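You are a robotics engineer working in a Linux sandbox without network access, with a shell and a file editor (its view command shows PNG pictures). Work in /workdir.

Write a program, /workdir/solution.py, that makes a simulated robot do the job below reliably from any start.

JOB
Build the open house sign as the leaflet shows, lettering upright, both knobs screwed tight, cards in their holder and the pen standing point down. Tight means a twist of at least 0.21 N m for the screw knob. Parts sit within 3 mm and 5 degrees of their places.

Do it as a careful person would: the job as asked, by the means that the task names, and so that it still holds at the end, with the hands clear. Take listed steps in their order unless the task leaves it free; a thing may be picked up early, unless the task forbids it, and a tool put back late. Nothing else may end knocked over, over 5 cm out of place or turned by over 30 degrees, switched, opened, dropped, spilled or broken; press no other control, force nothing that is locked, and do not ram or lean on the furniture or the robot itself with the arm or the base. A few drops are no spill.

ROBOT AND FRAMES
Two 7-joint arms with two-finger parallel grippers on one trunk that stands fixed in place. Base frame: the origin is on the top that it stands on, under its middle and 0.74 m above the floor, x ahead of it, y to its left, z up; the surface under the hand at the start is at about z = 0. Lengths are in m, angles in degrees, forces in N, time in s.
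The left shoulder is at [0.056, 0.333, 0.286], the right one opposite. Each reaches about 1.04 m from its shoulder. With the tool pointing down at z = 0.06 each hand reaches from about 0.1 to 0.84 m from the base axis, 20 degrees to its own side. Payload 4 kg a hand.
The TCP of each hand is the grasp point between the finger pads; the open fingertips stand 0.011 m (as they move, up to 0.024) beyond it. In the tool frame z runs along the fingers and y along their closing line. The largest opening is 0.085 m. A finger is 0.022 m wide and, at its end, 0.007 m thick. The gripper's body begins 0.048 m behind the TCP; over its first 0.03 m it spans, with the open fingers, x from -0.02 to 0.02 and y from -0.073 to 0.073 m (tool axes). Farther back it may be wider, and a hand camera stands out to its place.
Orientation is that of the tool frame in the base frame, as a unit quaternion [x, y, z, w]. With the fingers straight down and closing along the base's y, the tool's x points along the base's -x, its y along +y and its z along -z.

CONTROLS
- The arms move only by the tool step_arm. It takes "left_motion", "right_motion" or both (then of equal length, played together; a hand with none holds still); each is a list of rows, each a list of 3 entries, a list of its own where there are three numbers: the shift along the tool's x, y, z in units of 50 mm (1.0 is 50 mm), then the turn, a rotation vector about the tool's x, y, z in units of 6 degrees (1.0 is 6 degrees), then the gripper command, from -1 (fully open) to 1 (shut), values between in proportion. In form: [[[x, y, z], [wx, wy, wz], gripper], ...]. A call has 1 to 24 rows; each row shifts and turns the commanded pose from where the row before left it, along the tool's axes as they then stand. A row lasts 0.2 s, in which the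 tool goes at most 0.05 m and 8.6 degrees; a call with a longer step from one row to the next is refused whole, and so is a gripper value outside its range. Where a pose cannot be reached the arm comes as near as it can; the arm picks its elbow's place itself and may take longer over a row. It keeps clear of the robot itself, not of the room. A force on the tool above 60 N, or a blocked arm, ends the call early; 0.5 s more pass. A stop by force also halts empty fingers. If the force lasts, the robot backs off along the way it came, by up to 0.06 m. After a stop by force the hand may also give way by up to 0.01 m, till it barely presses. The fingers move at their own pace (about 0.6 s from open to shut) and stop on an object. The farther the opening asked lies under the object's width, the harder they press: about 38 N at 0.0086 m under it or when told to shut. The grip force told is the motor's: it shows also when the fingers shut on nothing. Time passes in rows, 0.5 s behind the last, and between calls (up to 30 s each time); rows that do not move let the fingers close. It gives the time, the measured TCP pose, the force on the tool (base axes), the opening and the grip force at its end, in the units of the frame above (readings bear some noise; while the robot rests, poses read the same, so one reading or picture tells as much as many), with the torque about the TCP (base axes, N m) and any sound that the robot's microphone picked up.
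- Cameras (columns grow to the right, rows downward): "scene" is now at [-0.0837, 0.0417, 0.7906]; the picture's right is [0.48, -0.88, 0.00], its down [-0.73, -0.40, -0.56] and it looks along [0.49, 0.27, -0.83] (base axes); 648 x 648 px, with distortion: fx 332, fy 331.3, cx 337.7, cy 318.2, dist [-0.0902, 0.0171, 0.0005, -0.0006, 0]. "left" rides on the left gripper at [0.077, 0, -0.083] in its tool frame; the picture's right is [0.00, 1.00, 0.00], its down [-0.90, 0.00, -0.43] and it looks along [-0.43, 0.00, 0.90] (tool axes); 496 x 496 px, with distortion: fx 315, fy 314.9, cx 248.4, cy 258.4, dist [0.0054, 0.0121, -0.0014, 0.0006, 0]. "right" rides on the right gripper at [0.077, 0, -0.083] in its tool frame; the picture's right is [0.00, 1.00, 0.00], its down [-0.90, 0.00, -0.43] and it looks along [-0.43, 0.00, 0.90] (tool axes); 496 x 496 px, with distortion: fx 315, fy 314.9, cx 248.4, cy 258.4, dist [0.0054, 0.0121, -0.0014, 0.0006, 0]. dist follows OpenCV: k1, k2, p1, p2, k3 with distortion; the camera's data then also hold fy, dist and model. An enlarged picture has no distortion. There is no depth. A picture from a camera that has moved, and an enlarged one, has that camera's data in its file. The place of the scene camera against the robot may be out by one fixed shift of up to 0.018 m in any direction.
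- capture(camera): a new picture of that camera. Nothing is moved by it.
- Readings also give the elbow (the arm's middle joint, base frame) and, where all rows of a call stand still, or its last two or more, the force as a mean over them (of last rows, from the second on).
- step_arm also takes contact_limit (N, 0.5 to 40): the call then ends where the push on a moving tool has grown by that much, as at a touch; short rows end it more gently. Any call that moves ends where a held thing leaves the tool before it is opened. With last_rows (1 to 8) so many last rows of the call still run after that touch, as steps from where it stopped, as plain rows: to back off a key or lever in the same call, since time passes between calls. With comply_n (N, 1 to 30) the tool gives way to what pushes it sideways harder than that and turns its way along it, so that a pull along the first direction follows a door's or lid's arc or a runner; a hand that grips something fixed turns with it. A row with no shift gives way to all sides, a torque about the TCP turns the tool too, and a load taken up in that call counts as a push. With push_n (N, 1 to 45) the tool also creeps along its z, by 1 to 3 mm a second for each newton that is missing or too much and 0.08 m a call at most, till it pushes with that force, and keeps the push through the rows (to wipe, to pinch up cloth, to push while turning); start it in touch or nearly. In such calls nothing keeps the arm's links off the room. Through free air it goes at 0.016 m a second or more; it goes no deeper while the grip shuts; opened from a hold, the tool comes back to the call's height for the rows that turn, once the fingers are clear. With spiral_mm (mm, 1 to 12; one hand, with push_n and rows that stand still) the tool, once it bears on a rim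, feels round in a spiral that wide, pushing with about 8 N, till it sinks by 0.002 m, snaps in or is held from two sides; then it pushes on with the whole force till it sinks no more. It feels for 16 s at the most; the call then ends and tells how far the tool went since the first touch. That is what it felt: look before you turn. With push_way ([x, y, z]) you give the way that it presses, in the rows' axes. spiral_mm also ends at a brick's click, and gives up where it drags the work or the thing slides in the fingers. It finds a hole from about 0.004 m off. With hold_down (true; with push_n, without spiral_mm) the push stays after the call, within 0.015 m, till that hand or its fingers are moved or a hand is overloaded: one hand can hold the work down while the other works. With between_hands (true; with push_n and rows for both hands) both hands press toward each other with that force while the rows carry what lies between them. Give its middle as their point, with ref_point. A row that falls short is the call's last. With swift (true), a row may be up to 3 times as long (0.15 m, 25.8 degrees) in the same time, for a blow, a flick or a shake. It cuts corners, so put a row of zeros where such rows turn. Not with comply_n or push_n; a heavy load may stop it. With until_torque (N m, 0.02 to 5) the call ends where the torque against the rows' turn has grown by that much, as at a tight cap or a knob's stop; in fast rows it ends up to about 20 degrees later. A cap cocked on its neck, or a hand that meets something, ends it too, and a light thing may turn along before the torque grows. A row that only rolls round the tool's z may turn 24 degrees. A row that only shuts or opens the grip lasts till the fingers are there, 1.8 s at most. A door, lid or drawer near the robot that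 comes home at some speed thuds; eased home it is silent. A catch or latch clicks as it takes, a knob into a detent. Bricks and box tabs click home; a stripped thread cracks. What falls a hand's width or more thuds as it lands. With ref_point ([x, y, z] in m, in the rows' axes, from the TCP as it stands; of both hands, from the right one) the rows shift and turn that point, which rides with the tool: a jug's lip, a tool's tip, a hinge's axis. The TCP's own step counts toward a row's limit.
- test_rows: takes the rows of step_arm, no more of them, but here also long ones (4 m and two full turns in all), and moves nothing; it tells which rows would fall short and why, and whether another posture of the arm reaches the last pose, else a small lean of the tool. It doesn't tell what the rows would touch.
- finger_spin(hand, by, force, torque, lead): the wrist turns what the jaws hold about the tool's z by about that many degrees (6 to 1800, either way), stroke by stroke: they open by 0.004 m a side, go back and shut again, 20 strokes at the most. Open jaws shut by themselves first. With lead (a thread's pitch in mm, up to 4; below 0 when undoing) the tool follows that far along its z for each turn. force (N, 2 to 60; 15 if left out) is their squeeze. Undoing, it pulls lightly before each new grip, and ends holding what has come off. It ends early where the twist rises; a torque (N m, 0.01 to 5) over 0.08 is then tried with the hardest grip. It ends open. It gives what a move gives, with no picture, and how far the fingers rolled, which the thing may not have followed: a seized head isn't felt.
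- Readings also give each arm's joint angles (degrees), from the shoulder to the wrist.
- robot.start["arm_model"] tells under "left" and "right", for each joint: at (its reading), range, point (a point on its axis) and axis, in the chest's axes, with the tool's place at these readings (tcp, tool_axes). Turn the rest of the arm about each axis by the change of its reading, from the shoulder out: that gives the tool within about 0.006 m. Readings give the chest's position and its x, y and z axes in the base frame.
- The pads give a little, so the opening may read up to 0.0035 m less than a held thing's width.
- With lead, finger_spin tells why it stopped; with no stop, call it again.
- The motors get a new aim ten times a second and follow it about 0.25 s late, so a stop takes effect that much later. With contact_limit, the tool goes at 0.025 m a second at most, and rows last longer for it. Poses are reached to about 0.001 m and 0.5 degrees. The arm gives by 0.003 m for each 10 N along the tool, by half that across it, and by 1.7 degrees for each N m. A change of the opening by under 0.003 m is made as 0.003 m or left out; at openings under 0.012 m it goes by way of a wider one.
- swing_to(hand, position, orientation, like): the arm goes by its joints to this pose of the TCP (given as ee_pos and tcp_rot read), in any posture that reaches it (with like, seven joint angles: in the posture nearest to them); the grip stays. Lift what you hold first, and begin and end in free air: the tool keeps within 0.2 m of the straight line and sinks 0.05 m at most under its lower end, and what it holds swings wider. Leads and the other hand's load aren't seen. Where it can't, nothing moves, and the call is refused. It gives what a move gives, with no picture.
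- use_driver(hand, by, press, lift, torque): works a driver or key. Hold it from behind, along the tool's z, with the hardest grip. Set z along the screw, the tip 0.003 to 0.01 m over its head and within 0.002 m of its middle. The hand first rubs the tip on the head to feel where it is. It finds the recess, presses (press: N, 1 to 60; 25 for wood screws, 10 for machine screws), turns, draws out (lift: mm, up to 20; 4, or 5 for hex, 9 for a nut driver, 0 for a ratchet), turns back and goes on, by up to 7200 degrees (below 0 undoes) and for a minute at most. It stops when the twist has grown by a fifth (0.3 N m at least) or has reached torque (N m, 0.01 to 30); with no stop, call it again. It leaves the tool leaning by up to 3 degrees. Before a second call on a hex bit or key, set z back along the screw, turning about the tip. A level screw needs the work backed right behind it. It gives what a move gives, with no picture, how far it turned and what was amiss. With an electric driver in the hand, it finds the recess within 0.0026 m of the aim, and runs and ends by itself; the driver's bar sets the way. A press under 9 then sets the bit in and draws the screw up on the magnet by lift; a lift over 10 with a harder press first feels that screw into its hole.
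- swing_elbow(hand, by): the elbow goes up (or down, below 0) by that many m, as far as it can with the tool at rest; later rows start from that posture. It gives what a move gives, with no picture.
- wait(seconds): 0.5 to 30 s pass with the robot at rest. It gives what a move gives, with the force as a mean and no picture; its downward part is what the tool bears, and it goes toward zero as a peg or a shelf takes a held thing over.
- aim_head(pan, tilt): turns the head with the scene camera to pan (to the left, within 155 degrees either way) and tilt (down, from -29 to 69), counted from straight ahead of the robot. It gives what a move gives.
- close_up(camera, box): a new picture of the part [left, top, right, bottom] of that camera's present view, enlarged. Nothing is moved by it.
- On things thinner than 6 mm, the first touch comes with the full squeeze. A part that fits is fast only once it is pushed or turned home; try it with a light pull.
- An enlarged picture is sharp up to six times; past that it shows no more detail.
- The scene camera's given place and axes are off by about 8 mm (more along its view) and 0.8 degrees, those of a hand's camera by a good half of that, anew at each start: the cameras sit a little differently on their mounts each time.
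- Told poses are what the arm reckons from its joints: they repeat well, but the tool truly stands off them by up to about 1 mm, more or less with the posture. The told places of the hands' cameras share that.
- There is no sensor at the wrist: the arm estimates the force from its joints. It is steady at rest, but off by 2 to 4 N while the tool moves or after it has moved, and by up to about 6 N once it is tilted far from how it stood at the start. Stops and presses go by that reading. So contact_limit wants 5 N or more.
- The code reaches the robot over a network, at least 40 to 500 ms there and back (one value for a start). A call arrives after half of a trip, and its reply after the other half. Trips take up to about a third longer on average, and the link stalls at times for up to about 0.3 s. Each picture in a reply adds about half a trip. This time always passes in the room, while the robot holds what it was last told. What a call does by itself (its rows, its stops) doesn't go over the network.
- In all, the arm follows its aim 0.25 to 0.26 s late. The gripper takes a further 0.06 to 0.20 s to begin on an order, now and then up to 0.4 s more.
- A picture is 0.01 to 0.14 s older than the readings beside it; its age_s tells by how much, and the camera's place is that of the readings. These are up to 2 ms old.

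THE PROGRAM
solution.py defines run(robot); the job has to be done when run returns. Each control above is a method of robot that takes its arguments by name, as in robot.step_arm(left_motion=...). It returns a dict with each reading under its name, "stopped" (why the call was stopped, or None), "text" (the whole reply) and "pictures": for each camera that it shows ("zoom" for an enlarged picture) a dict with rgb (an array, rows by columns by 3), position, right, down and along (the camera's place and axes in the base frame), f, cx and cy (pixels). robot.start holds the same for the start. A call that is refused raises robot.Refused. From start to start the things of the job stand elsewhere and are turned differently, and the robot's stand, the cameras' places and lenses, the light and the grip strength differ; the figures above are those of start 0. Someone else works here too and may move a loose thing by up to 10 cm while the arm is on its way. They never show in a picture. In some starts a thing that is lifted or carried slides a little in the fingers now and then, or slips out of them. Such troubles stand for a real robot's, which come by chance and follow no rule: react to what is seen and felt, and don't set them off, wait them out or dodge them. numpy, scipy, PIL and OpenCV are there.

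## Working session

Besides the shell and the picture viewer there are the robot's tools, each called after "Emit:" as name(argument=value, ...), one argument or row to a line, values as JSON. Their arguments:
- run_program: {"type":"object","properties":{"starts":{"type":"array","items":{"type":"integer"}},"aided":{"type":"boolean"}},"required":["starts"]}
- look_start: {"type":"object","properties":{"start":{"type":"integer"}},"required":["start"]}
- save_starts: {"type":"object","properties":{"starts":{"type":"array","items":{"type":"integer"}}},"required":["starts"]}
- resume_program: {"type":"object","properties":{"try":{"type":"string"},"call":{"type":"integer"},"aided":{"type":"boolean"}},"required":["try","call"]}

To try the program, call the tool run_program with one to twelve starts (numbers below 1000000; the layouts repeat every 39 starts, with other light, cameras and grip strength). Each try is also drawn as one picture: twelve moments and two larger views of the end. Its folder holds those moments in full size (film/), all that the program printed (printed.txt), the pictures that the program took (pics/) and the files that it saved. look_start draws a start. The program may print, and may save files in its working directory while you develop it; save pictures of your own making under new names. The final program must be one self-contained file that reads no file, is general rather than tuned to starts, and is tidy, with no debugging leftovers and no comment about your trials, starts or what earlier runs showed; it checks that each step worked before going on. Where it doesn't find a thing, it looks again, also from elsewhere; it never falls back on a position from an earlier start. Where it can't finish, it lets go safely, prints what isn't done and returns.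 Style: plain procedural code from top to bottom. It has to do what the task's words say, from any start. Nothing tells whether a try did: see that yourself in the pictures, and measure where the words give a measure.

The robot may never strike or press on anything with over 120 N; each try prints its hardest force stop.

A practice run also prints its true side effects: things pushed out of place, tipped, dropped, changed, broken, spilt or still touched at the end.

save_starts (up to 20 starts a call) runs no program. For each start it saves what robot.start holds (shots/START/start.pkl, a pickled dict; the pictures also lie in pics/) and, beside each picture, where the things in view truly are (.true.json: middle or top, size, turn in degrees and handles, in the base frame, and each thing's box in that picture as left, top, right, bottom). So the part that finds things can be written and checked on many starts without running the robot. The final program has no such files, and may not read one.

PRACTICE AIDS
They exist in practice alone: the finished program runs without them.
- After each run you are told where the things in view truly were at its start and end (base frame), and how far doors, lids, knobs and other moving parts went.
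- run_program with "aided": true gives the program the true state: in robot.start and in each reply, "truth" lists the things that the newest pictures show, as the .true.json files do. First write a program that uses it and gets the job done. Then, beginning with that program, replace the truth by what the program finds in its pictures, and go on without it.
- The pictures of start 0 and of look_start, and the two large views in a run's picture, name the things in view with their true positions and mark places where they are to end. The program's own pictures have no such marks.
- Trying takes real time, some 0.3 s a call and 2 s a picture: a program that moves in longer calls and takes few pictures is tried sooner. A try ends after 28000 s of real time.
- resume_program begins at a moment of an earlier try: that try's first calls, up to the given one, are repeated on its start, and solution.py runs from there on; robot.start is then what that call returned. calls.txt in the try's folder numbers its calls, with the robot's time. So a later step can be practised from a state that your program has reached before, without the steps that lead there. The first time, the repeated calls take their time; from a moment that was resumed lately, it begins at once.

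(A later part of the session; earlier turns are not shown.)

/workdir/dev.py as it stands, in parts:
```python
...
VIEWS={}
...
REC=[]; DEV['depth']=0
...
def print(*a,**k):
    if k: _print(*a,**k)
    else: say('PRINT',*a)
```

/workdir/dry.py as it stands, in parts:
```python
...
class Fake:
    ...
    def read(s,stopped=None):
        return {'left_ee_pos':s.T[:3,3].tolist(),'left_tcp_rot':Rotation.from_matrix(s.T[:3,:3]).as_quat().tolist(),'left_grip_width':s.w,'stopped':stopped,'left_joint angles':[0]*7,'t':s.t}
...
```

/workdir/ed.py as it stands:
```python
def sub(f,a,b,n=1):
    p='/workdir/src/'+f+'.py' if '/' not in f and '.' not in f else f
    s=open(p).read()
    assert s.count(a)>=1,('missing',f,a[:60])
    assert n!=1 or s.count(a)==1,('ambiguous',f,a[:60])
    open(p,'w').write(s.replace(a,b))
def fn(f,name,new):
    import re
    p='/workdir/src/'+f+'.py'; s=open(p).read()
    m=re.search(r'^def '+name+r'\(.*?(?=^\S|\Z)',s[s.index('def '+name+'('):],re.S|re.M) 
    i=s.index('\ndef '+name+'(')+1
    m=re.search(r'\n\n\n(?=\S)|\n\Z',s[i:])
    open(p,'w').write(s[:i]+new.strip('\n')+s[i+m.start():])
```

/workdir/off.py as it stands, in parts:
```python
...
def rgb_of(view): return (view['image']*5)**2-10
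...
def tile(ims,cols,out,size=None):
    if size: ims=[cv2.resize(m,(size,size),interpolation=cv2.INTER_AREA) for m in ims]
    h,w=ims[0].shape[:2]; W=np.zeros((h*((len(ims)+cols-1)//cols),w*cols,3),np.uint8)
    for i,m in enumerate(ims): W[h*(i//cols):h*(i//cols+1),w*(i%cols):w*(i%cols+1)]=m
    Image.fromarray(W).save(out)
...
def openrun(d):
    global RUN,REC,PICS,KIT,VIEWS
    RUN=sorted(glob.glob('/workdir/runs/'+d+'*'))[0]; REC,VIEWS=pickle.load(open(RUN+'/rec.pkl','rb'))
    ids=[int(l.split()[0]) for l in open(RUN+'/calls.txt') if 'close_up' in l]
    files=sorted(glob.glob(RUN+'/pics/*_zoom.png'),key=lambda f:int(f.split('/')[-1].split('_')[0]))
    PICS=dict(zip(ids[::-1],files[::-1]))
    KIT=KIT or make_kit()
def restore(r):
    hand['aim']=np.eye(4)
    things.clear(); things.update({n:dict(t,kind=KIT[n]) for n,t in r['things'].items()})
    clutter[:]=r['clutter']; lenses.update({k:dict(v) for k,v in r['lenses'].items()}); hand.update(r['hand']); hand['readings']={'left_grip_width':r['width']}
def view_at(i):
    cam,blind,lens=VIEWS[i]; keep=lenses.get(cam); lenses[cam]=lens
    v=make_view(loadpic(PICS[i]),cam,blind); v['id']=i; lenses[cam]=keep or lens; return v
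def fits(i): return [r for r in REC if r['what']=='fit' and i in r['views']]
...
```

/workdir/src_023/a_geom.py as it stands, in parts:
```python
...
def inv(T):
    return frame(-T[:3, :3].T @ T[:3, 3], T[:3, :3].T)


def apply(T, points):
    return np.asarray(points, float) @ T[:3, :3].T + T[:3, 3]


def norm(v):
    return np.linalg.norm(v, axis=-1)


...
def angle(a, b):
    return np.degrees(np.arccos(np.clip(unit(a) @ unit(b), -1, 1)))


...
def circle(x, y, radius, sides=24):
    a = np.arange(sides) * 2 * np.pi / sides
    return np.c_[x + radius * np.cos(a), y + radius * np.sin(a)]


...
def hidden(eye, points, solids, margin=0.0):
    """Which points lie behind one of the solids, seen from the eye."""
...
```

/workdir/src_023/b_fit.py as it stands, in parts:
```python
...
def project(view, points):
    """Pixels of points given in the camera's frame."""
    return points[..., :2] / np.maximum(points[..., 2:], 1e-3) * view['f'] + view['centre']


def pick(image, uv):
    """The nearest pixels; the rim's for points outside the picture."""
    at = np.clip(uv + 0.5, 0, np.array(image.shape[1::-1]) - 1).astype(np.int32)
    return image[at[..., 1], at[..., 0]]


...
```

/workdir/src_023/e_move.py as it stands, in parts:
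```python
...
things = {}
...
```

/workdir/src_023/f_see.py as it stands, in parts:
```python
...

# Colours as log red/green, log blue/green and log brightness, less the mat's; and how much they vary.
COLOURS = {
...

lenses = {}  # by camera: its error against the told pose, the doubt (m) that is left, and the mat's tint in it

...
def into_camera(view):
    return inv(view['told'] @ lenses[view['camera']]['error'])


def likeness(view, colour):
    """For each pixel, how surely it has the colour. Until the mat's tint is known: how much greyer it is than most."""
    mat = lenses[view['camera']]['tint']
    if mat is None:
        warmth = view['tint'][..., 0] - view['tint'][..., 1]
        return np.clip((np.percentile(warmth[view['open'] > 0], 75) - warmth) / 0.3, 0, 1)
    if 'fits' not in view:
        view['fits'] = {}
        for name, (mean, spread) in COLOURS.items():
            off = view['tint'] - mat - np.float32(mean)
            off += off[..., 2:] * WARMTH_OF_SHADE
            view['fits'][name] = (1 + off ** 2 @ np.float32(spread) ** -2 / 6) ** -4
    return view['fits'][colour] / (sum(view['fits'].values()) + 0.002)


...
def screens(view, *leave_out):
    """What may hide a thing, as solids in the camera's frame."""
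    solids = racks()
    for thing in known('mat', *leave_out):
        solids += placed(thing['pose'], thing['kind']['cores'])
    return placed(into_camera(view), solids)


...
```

View /workdir/a.png

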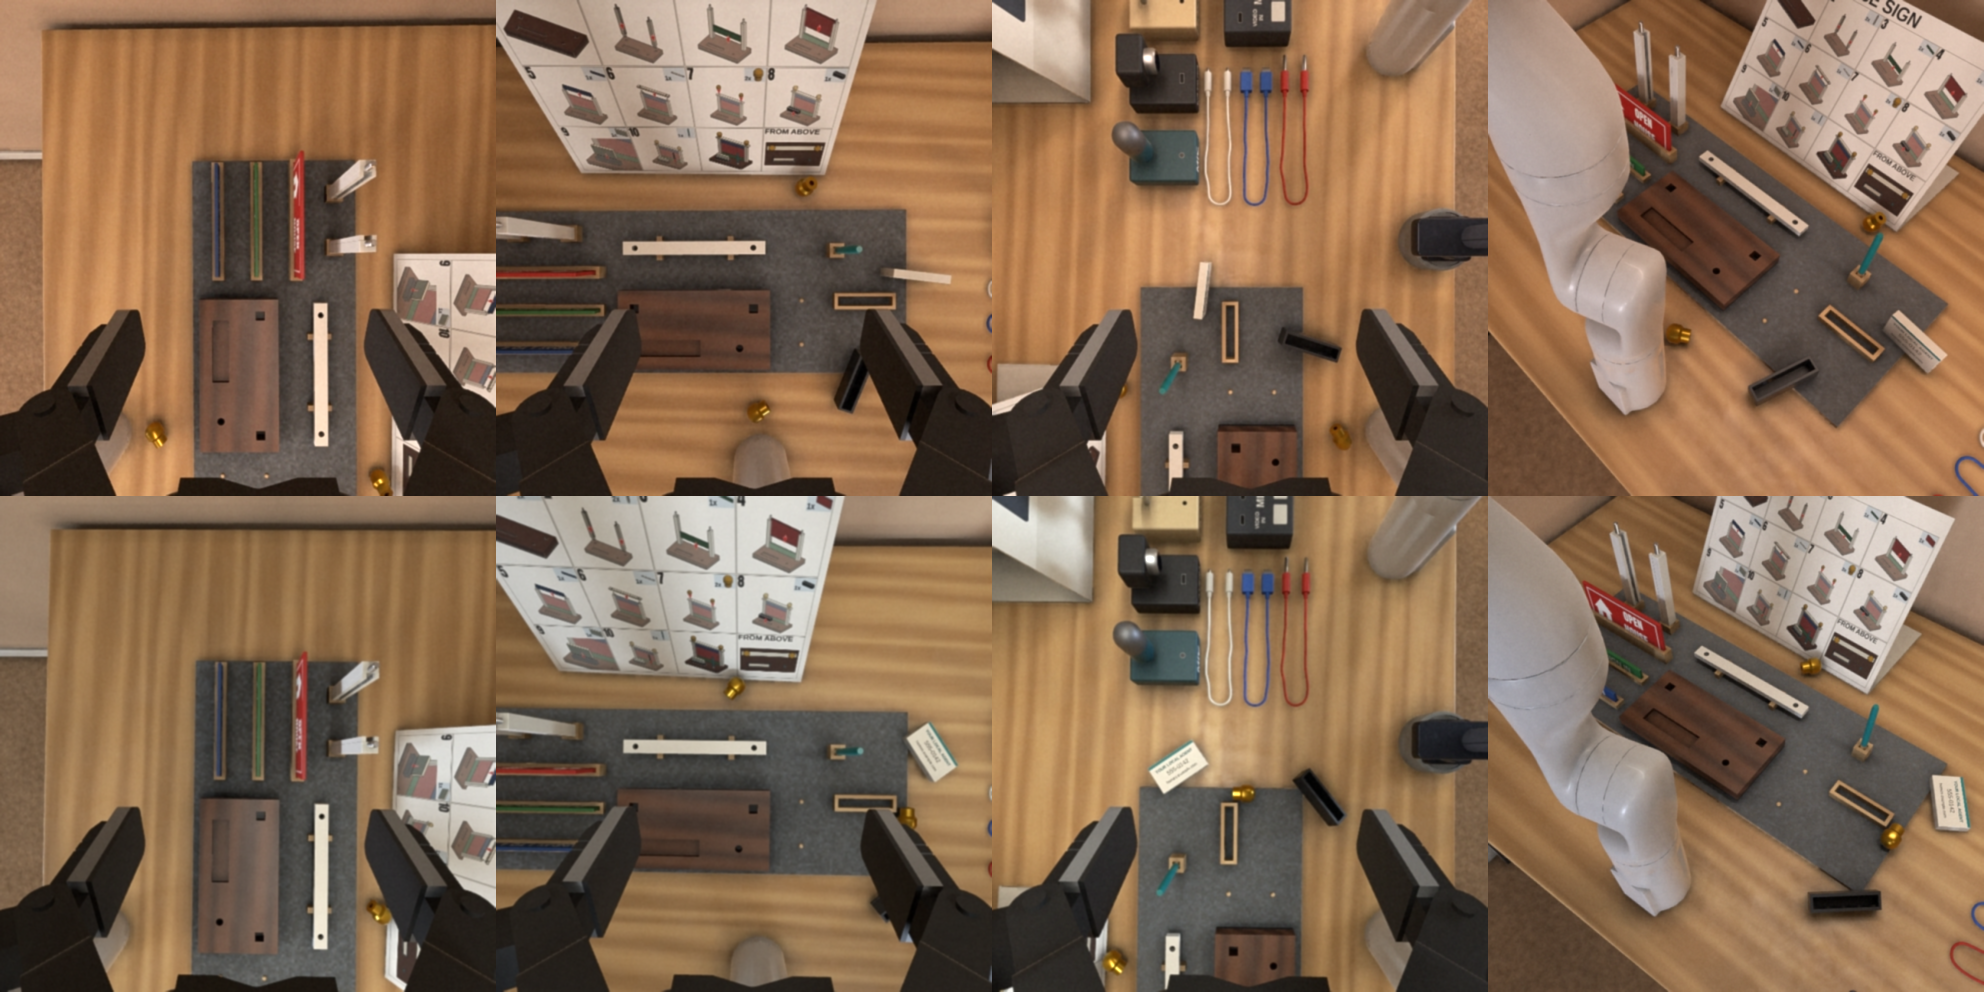

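```bash
cd /workdir && cat > col1.py <<'E'
exec(open('/workdir/off.py').read())
TRUE={'first post':'grooved post','second post':'grooved post','green strip':'green sign strip','red panel':'red sign panel','blue strip':'blue sign strip','rail':'cap rail','first knob':'screw knob','second knob':'screw knob','holder':'card holder','cards':'business card pack','pen':'guest pen','base':'sign base'}
from collections import defaultdict
S=defaultdict(list); rng=np.random.default_rng(0)
def faces(S_,half,n=400):
    p=rng.uniform(-1,1,(n,3))*np.maximum(half-0.0015,0.001); k=rng.integers(0,3,n); p[np.arange(n),k]=half[k]*rng.choice([-1,1],n); return apply(S_,p)
def grab(v,name,pose,pts,self_hide,key):
    M=into_camera(v)@pose; uv=project(v,apply(M,pts))
    ok=(pick(v['open'],uv)>0)&~hidden(inv(M)[:3,3],pts,self_hide,-0.0004)&~hidden(np.zeros(3),apply(M,pts),screens(v,name),0.002)
    t=pick(v['tint'],uv[ok])-lenses[v['camera']]['tint']
    if len(t): S[key].append(t[rng.permutation(len(t))[:60]])
for d in sorted(glob.glob('runs/02[13]_*')):
    openrun(d[5:]); last={}
    for r in REC:
        if r['what']=='fit' and len(r['views'])<3: last[r['call']]=r
    for r in last.values():
        n=r['name']; c=[t for t in r['truth'] if t['name']==TRUE.get(n)]
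        if not c: continue
        restore(r); k=things[n]['kind']; P=r['result']['pose']; m=apply(P,k['middle'])
        t=min(c,key=lambda t:norm(m-t['centre']))
        if norm(m-t['centre'])>0.003 or abs(angle(P[:3,2],Z)-t['tilt'])>3: continue
        for i in r['views']:
            v=view_at(i)
            if v['camera']=='scene' and m[2]>0.06: continue
            key=n.split()[-1] if 'post' in n or 'knob' in n else n
            grab(v,n,P,faces(*k['outline']),[k['outline']],key)
            if rng.random()<0.3:
                B=things['base']; grab(v,'base',B['pose'],faces(*B['kind']['outline']),[B['kind']['outline']],'base')
                mt=things['mat']; pts=np.c_[rng.uniform(-.13,.13,600),rng.uniform(-.35,.35,600),np.full(600,.008)]
                grab(v,'mat',mt['pose'],pts,[],'mat')
                pts=np.c_[rng.uniform(-.24,.2,900),rng.uniform(-.42,.5,900),np.zeros(900)]; pts=pts[(abs(pts[:,0])>.155)|(abs(pts[:,1])>.375)]
                grab(v,'mat',mt['pose'],pts,[],'table')
    print(d,flush=True,end=' ')
S={k:np.vstack(v) for k,v in S.items()}; pickle.dump(S,open('col.pkl','wb'))
E
time python col1.py; cat > col2.py <<'E'
import pickle,numpy as np,cv2
from PIL import Image
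S=pickle.load(open('col.pkl','rb')); C=dict(table=(230,160,60),mat=(120,120,120),base=(130,60,30),post=(255,255,255),rail=(255,255,160),cards=(255,160,255),holder=(0,255,255),knob=(255,220,0),pen=(0,160,160))
C['green strip']=(0,200,0); C['red panel']=(255,0,0); C['blue strip']=(60,60,255)
im=np.zeros((700,1800,3),np.uint8)
for k in C:
    t=S[k]; print('%-12s %5d'%(k,len(t)),*[np.percentile(t[:,j],[5,25,50,75,95]).round(2) for j in range(3)]); t=t[np.random.permutation(len(t))[:1200]]
    for a,b,c in t:
        for x,y in ((300+a*220,300-b*220),(900+(a-b)*150,300-c*170),(1500+(a+b)*200,300-c*170)): cv2.circle(im,(int(x),int(y)),1,C[k],-1)
Image.fromarray(im).save('a.png')
E
python col2.py
```

```text
runs/021_start0 runs/021_start3 runs/021_start4 runs/021_start6 runs/023_start0 runs/023_start40 runs/023_start41 runs/023_start51 runs/023_start54 runs/023_start55 runs/023_start59 runs/023_start64 runs/023_start66 runs/023_start67 runs/023_start7 runs/023_start72 table         3472 [0.15 0.18 0.2  0.22 0.25] [-0.36 -0.33 -0.31 -0.27 -0.21] [0.09 0.29 0.4  0.5  0.63]
mat           6761 [-0.04 -0.02 -0.01  0.    0.04] [-0.04 -0.    0.01  0.03  0.05] [-0.44 -0.18 -0.05  0.07  0.29]
base          4516 [0.02 0.14 0.21 0.26 0.31] [-0.23 -0.15 -0.11 -0.06  0.01] [-0.98 -0.58 -0.3  -0.09  0.1 ]
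post          2880 [0.01 0.05 0.08 0.11 0.18] [-0.22 -0.13 -0.1  -0.07 -0.02] [-0.57  0.06  0.36  0.51  0.73]
rail          2280 [-0.03  0.    0.02  0.04  0.07] [-0.1  -0.06 -0.04 -0.02  0.02] [0.12 0.4  0.6  0.75 0.93]
cards         3114 [-0.05  0.01  0.03  0.07  0.18] [-0.23 -0.1  -0.07 -0.03  0.02] [-0.17  0.2   0.52  0.77  0.92]
holder        2580 [-0.03  0.01  0.09  0.17  0.22] [-0.27 -0.16 -0.05  0.01  0.06] [-1.78 -1.11 -0.73 -0.4   0.08]
knob         19700 [0.08 0.25 0.3  0.35 0.42] [-1.4  -1.23 -1.1  -0.93 -0.28] [-0.92 -0.56 -0.34 -0.1   0.52]
pen            960 [-1.02 -0.84 -0.7  -0.59 -0.38] [-0.12 -0.06 -0.01  0.02  0.06] [-1.11 -0.51 -0.26 -0.08  0.13]
green strip   3402 [-0.54 -0.45 -0.36 -0.22 -0.04] [-0.49 -0.42 -0.34 -0.28 -0.16] [-0.84 -0.37 -0.18  0.    0.24]
red panel     1371 [0.14 0.51 0.77 0.91 1.14] [-0.23 -0.14 -0.06 -0.03  0.  ] [-0.82 -0.34 -0.08  0.13  0.41]
blue strip    1680 [-0.29 -0.23 -0.17 -0.04  0.12] [0.06 0.22 0.33 0.39 0.44] [-0.63 -0.34 -0.14  0.03  0.2 ]
real	0m24.143s
user	0m22.753s
sys	0m0.461s
```

View /workdir/a.png

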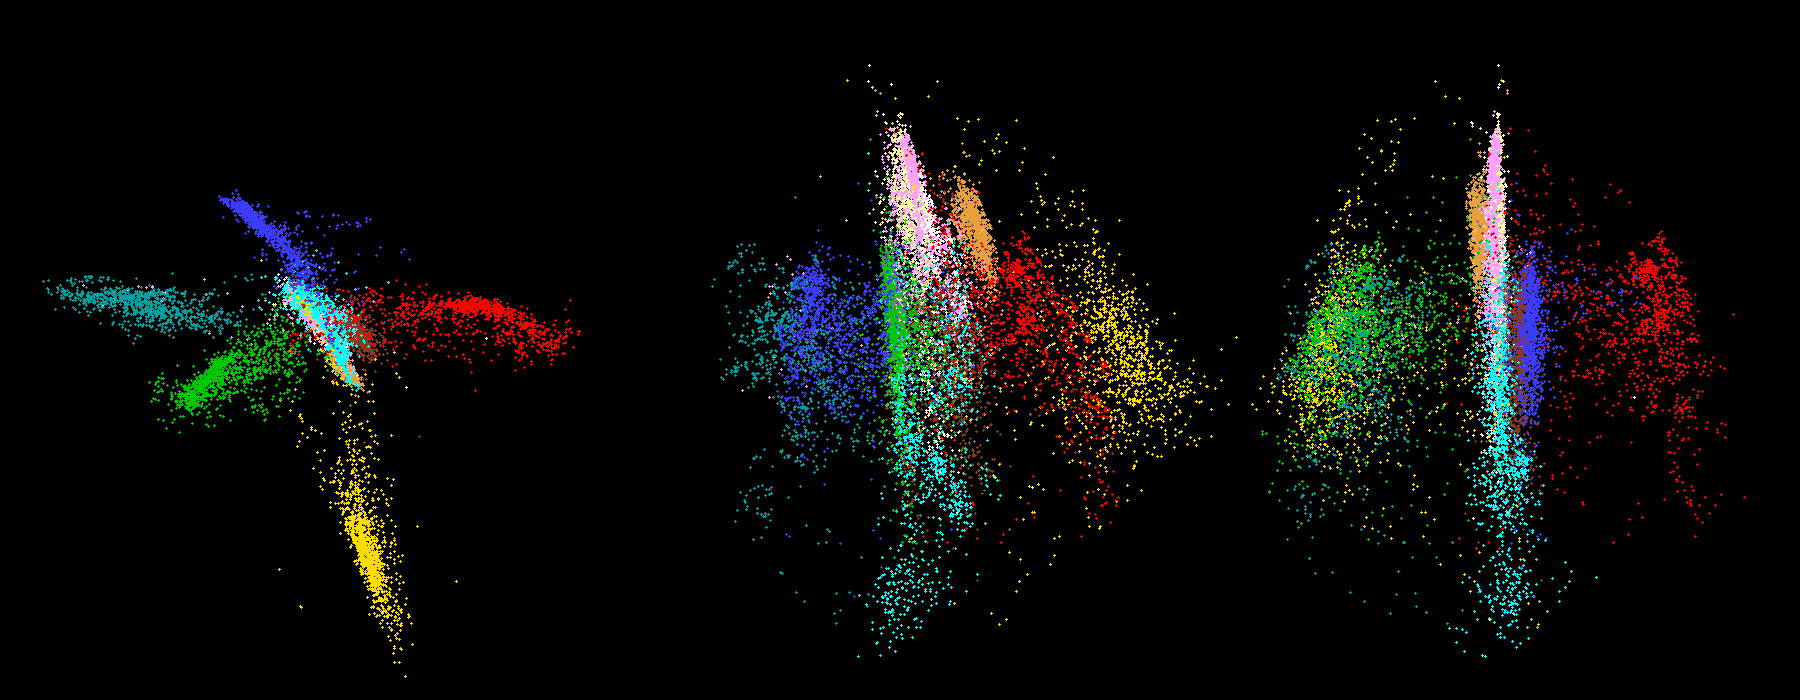

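```bash
cd /workdir && python - <<'E'
exec(open('ed.py').read())
s=open('src/f_see.py').read()
a=s.index('# Colours as'); b=s.index('lenses = {}')
s=s[:a]+'''# A tint is log red/green, log blue/green and log brightness, less the mat's. A colour is a set of soft rules for it:
# weights for the three, and the sums at which the rule begins to hold and holds fully.
UNCOLOURED = [([0.83, 0.55, 0], -0.2, -0.08), ([-0.83, -0.55, 0], -0.16, -0.07), ([0, -1, 0], -0.2, -0.08)]
COLOURS = {
    'walnut': [([0.83, 0.55, -0.03], 0.03, 0.09), ([-0.83, -0.55, 0], -0.35, -0.22)],
    'white': UNCOLOURED + [([1.2, -1.2, 1], 0.15, 0.5), ([-1, 1, -0.22], -0.52, -0.4), ([0, 0, 1], -0.45, 0)],
    'black': UNCOLOURED + [([0, 0, -1], -0.1, 0.8)],
    'brass': [([0, -1, 0], 0.42, 0.7), ([1, 0, 0], -0.15, 0)],
    'green': [([-0.83, -0.55, 0], 0.08, 0.28), ([0.45, -1, 0], -0.05, 0.08), ([-1, 0, 0], -0.15, -0.03)],
    'red': [([0.83, 0.55, 0], 0.16, 0.36)],
    'blue': [([0.3, 1, 0], 0.05, 0.18), ([-1, 0, 0], -0.3, -0.15)],
    'teal': [([-1, -0.6, 0], 0.1, 0.35), ([-0.45, 1, 0], -0.05, 0.08)],
}

'''+s[b:]
open('src/f_see.py','w').write(s)
fn('f_see','likeness','''
def how_like(tints, colour):
    """How surely tints (less the mat's) are of a colour, from 0 to 1."""
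    rules = [(tints @ np.float32(weights) - low) / (high - low) for weights, low, high in COLOURS[colour]]
    return np.clip(np.min(rules, 0), 0, 1)


def likeness(view, colour):
    """For each pixel, how surely it has the colour. For the mat's grey: how much less warm it is than most."""
    if colour == 'grey':
        warmth = view['tint'][..., 0] - view['tint'][..., 1]
        return np.clip((np.percentile(warmth[view['open'] > 0], 75) - warmth) / 0.3, 0, 1)
    if colour not in view:
        view[colour] = how_like(view['tint'] - lenses[view['camera']]['tint'], colour)
    return view[colour]
''')
E
cat > col3.py <<'E'
exec(open('/workdir/off.py').read())
S=pickle.load(open('col.pkl','rb')); print(' '*12,*['%6s'%c for c in COLOURS])
for k,t in S.items(): print('%-12s'%k,*['%6.2f'%how_like(t,c).mean() for c in COLOURS])
def raw(v):
    rgb=rgb_of(v); return np.clip(rgb*(220/np.percentile(rgb,99)),0,255).astype(np.uint8)
def maps(v):
    L=lambda c:likeness(v,c)[...,None]
    im=L('white')*[255,255,255]+L('black')*[200,0,255]+L('brass')*[255,220,0]+L('green')*[0,255,0]+L('red')*[255,0,0]+L('blue')*[0,80,255]+L('teal')*[0,255,255]+L('walnut')*[110,60,0]
    return np.clip(im,0,255).astype(np.uint8)
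ims=[]
for run,ks in (('023_start40',[0,1,2,6]),('023_start54',[0,1,2,6]),('023_start66',[0,1,2,6])):
    openrun(run); ids=sorted(VIEWS); restore(REC[0])
    ims+=[maps(view_at(ids[k])) for k in ks]
tile(ims,4,'a.png',400)
E
python col3.py
```

```text
             walnut  white  black  brass  green    red   blue   teal
knob           0.01   0.01   0.06   0.90   0.02   0.00   0.00   0.00
mat            0.01   0.04   0.21   0.00   0.00   0.00   0.00   0.00
post           0.04   0.76   0.11   0.00   0.00   0.00   0.00   0.00
base           0.86   0.12   0.35   0.00   0.00   0.00   0.00   0.00
table          0.00   0.05   0.01   0.00   0.00   0.00   0.00   0.00
green strip    0.00   0.02   0.02   0.00   0.91   0.00   0.00   0.01
red panel      0.13   0.05   0.01   0.00   0.00   0.83   0.00   0.00
blue strip     0.38   0.02   0.05   0.00   0.00   0.03   0.88   0.00
rail           0.00   0.90   0.01   0.00   0.00   0.00   0.00   0.00
holder         0.38   0.06   0.67   0.00   0.00   0.00   0.02   0.00
cards          0.01   0.79   0.04   0.00   0.00   0.00   0.00   0.02
pen            0.00   0.00   0.00   0.00   0.01   0.00   0.00   0.98Traceback (most recent call last):
  File "/workdir/col3.py", line 13, in <module>
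    ims+=[maps(view_at(ids[k])) for k in ks]
          ~~~~^^^^^^^^^^^^^^^^^
  File "/workdir/col3.py", line 8, in maps
    im=L('white')*[255,255,255]+L('black')*[200,0,255]+L('brass')*[255,220,0]+L('green')*[0,255,0]+L('red')*[255,0,0]+L('blue')*[0,80,255]+L('teal')*[0,255,255]+L('walnut')*[110,60,0]
       ~^^^^^^^^^
  File "/workdir/col3.py", line 7, in <lambda>
    L=lambda c:likeness(v,c)[...,None]
               ~~~~~~~~^^^^^
  File "/workdir/src/f_see.py", line 97, in likeness
    view[colour] = how_like(view['tint'] - lenses[view['camera']]['tint'], colour)
                            ~~~~~~~~~~~~~^~~~~~~~~~~~~~~~~~~~~~~~~~~~~~~~
TypeError: unsupported operand type(s) for -: 'float' and 'NoneType'
```

View /workdir/a.png

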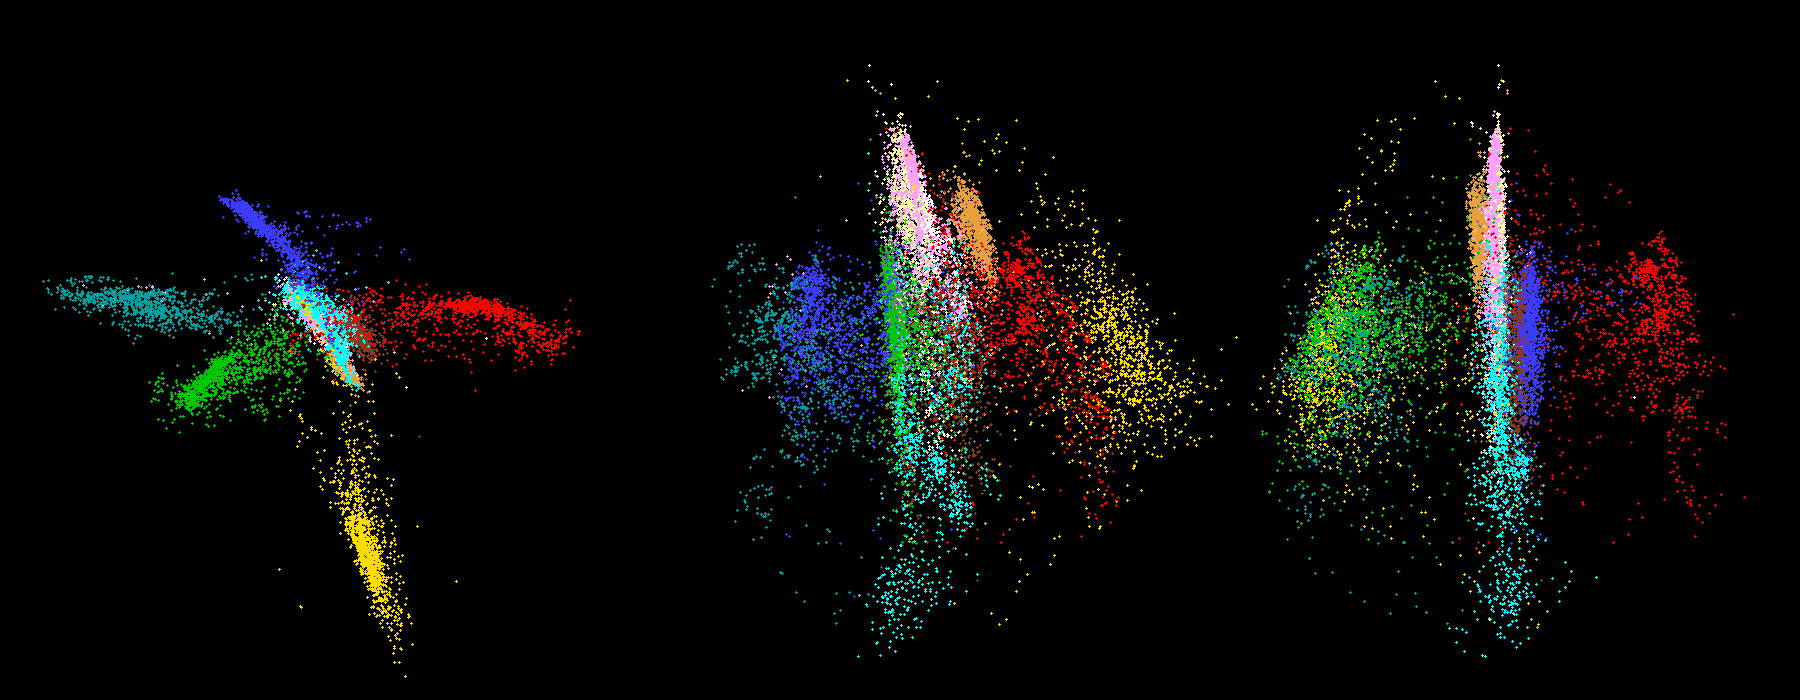

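```bash
cd /workdir && sed -i 's/restore(REC\[0\])/restore(REC[-1])/' col3.py && python col3.py >/dev/null && echo ok
```

```text
ok
```

View /workdir/a.png

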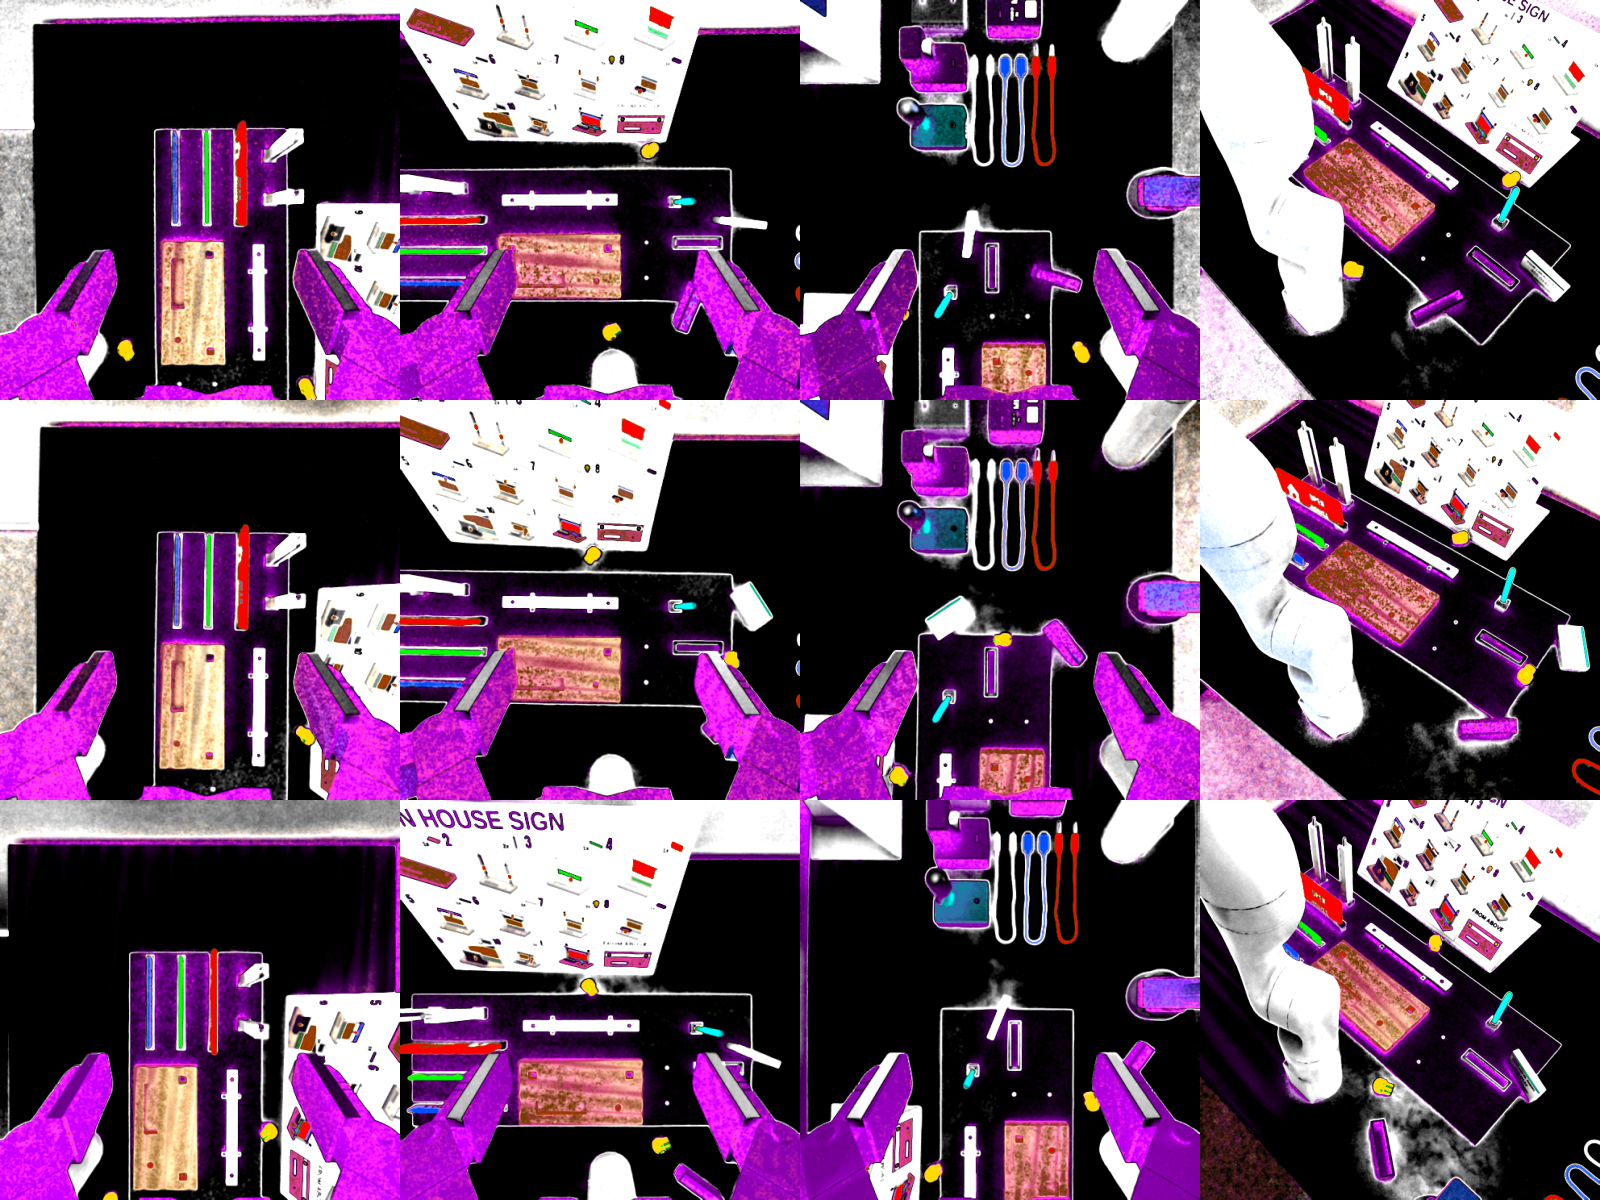

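```bash
cd /workdir && cat > v1.py <<'E'
exec(open('/workdir/off.py').read())
def raw(v):
    rgb=rgb_of(v); return np.clip(rgb*(220/np.percentile(rgb,99)),0,255).astype(np.uint8)
def crop(v,P,half,items):
    M=into_camera(v); c=project(v,apply(M,P)); r=half*v['f']/apply(M,P)[2]; s=200/r
    A=np.array([[s,0,200-s*c[0]],[0,s,200-s*c[1]]]); im=cv2.warpAffine(raw(v),A,(400,400),flags=cv2.INTER_CUBIC)
    for pts in items:
        for u,w in project(v,apply(M,pts))*s+A[:,2]: cv2.circle(im,(int(u*16),int(w*16)),12,(0,255,255),-1,cv2.LINE_AA,4)
    return im
ims=[]
for run,ids in (('023_start64',[179,180,208,209]),('021_start4',None)):
    openrun(run)
    if ids is None: ids=[i for r in REC if r['what']=='fit' and r['name']=='first knob' and r['hosts'] for i in r['views']][:2]+[i for r in REC if r['what']=='fit' and r['name']=='second post' and len(r['views'])==1 for i in r['views']][:1]+[i for r in REC if r['what']=='fit' and r['name']=='rail' and len(r['views'])==2 for i in r['views']][-2:-1]
    for i in ids:
        r=fits(i)[-1]; restore(r); v=view_at(i); n=r['name']; P=r['result']['pose'] if 'post' in n else things[r['hosts'][0] if r['hosts'] else 'first post']['pose']
        ims.append(crop(v,apply(P,[0,0,0.156]),0.02,[apply(P,np.c_[circle(0,0,.004,8),np.full(8,z)]) for z in (0.166,)]))
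tile(ims,4,'a.png')
E
python v1.py
```

```text
(no output)
```

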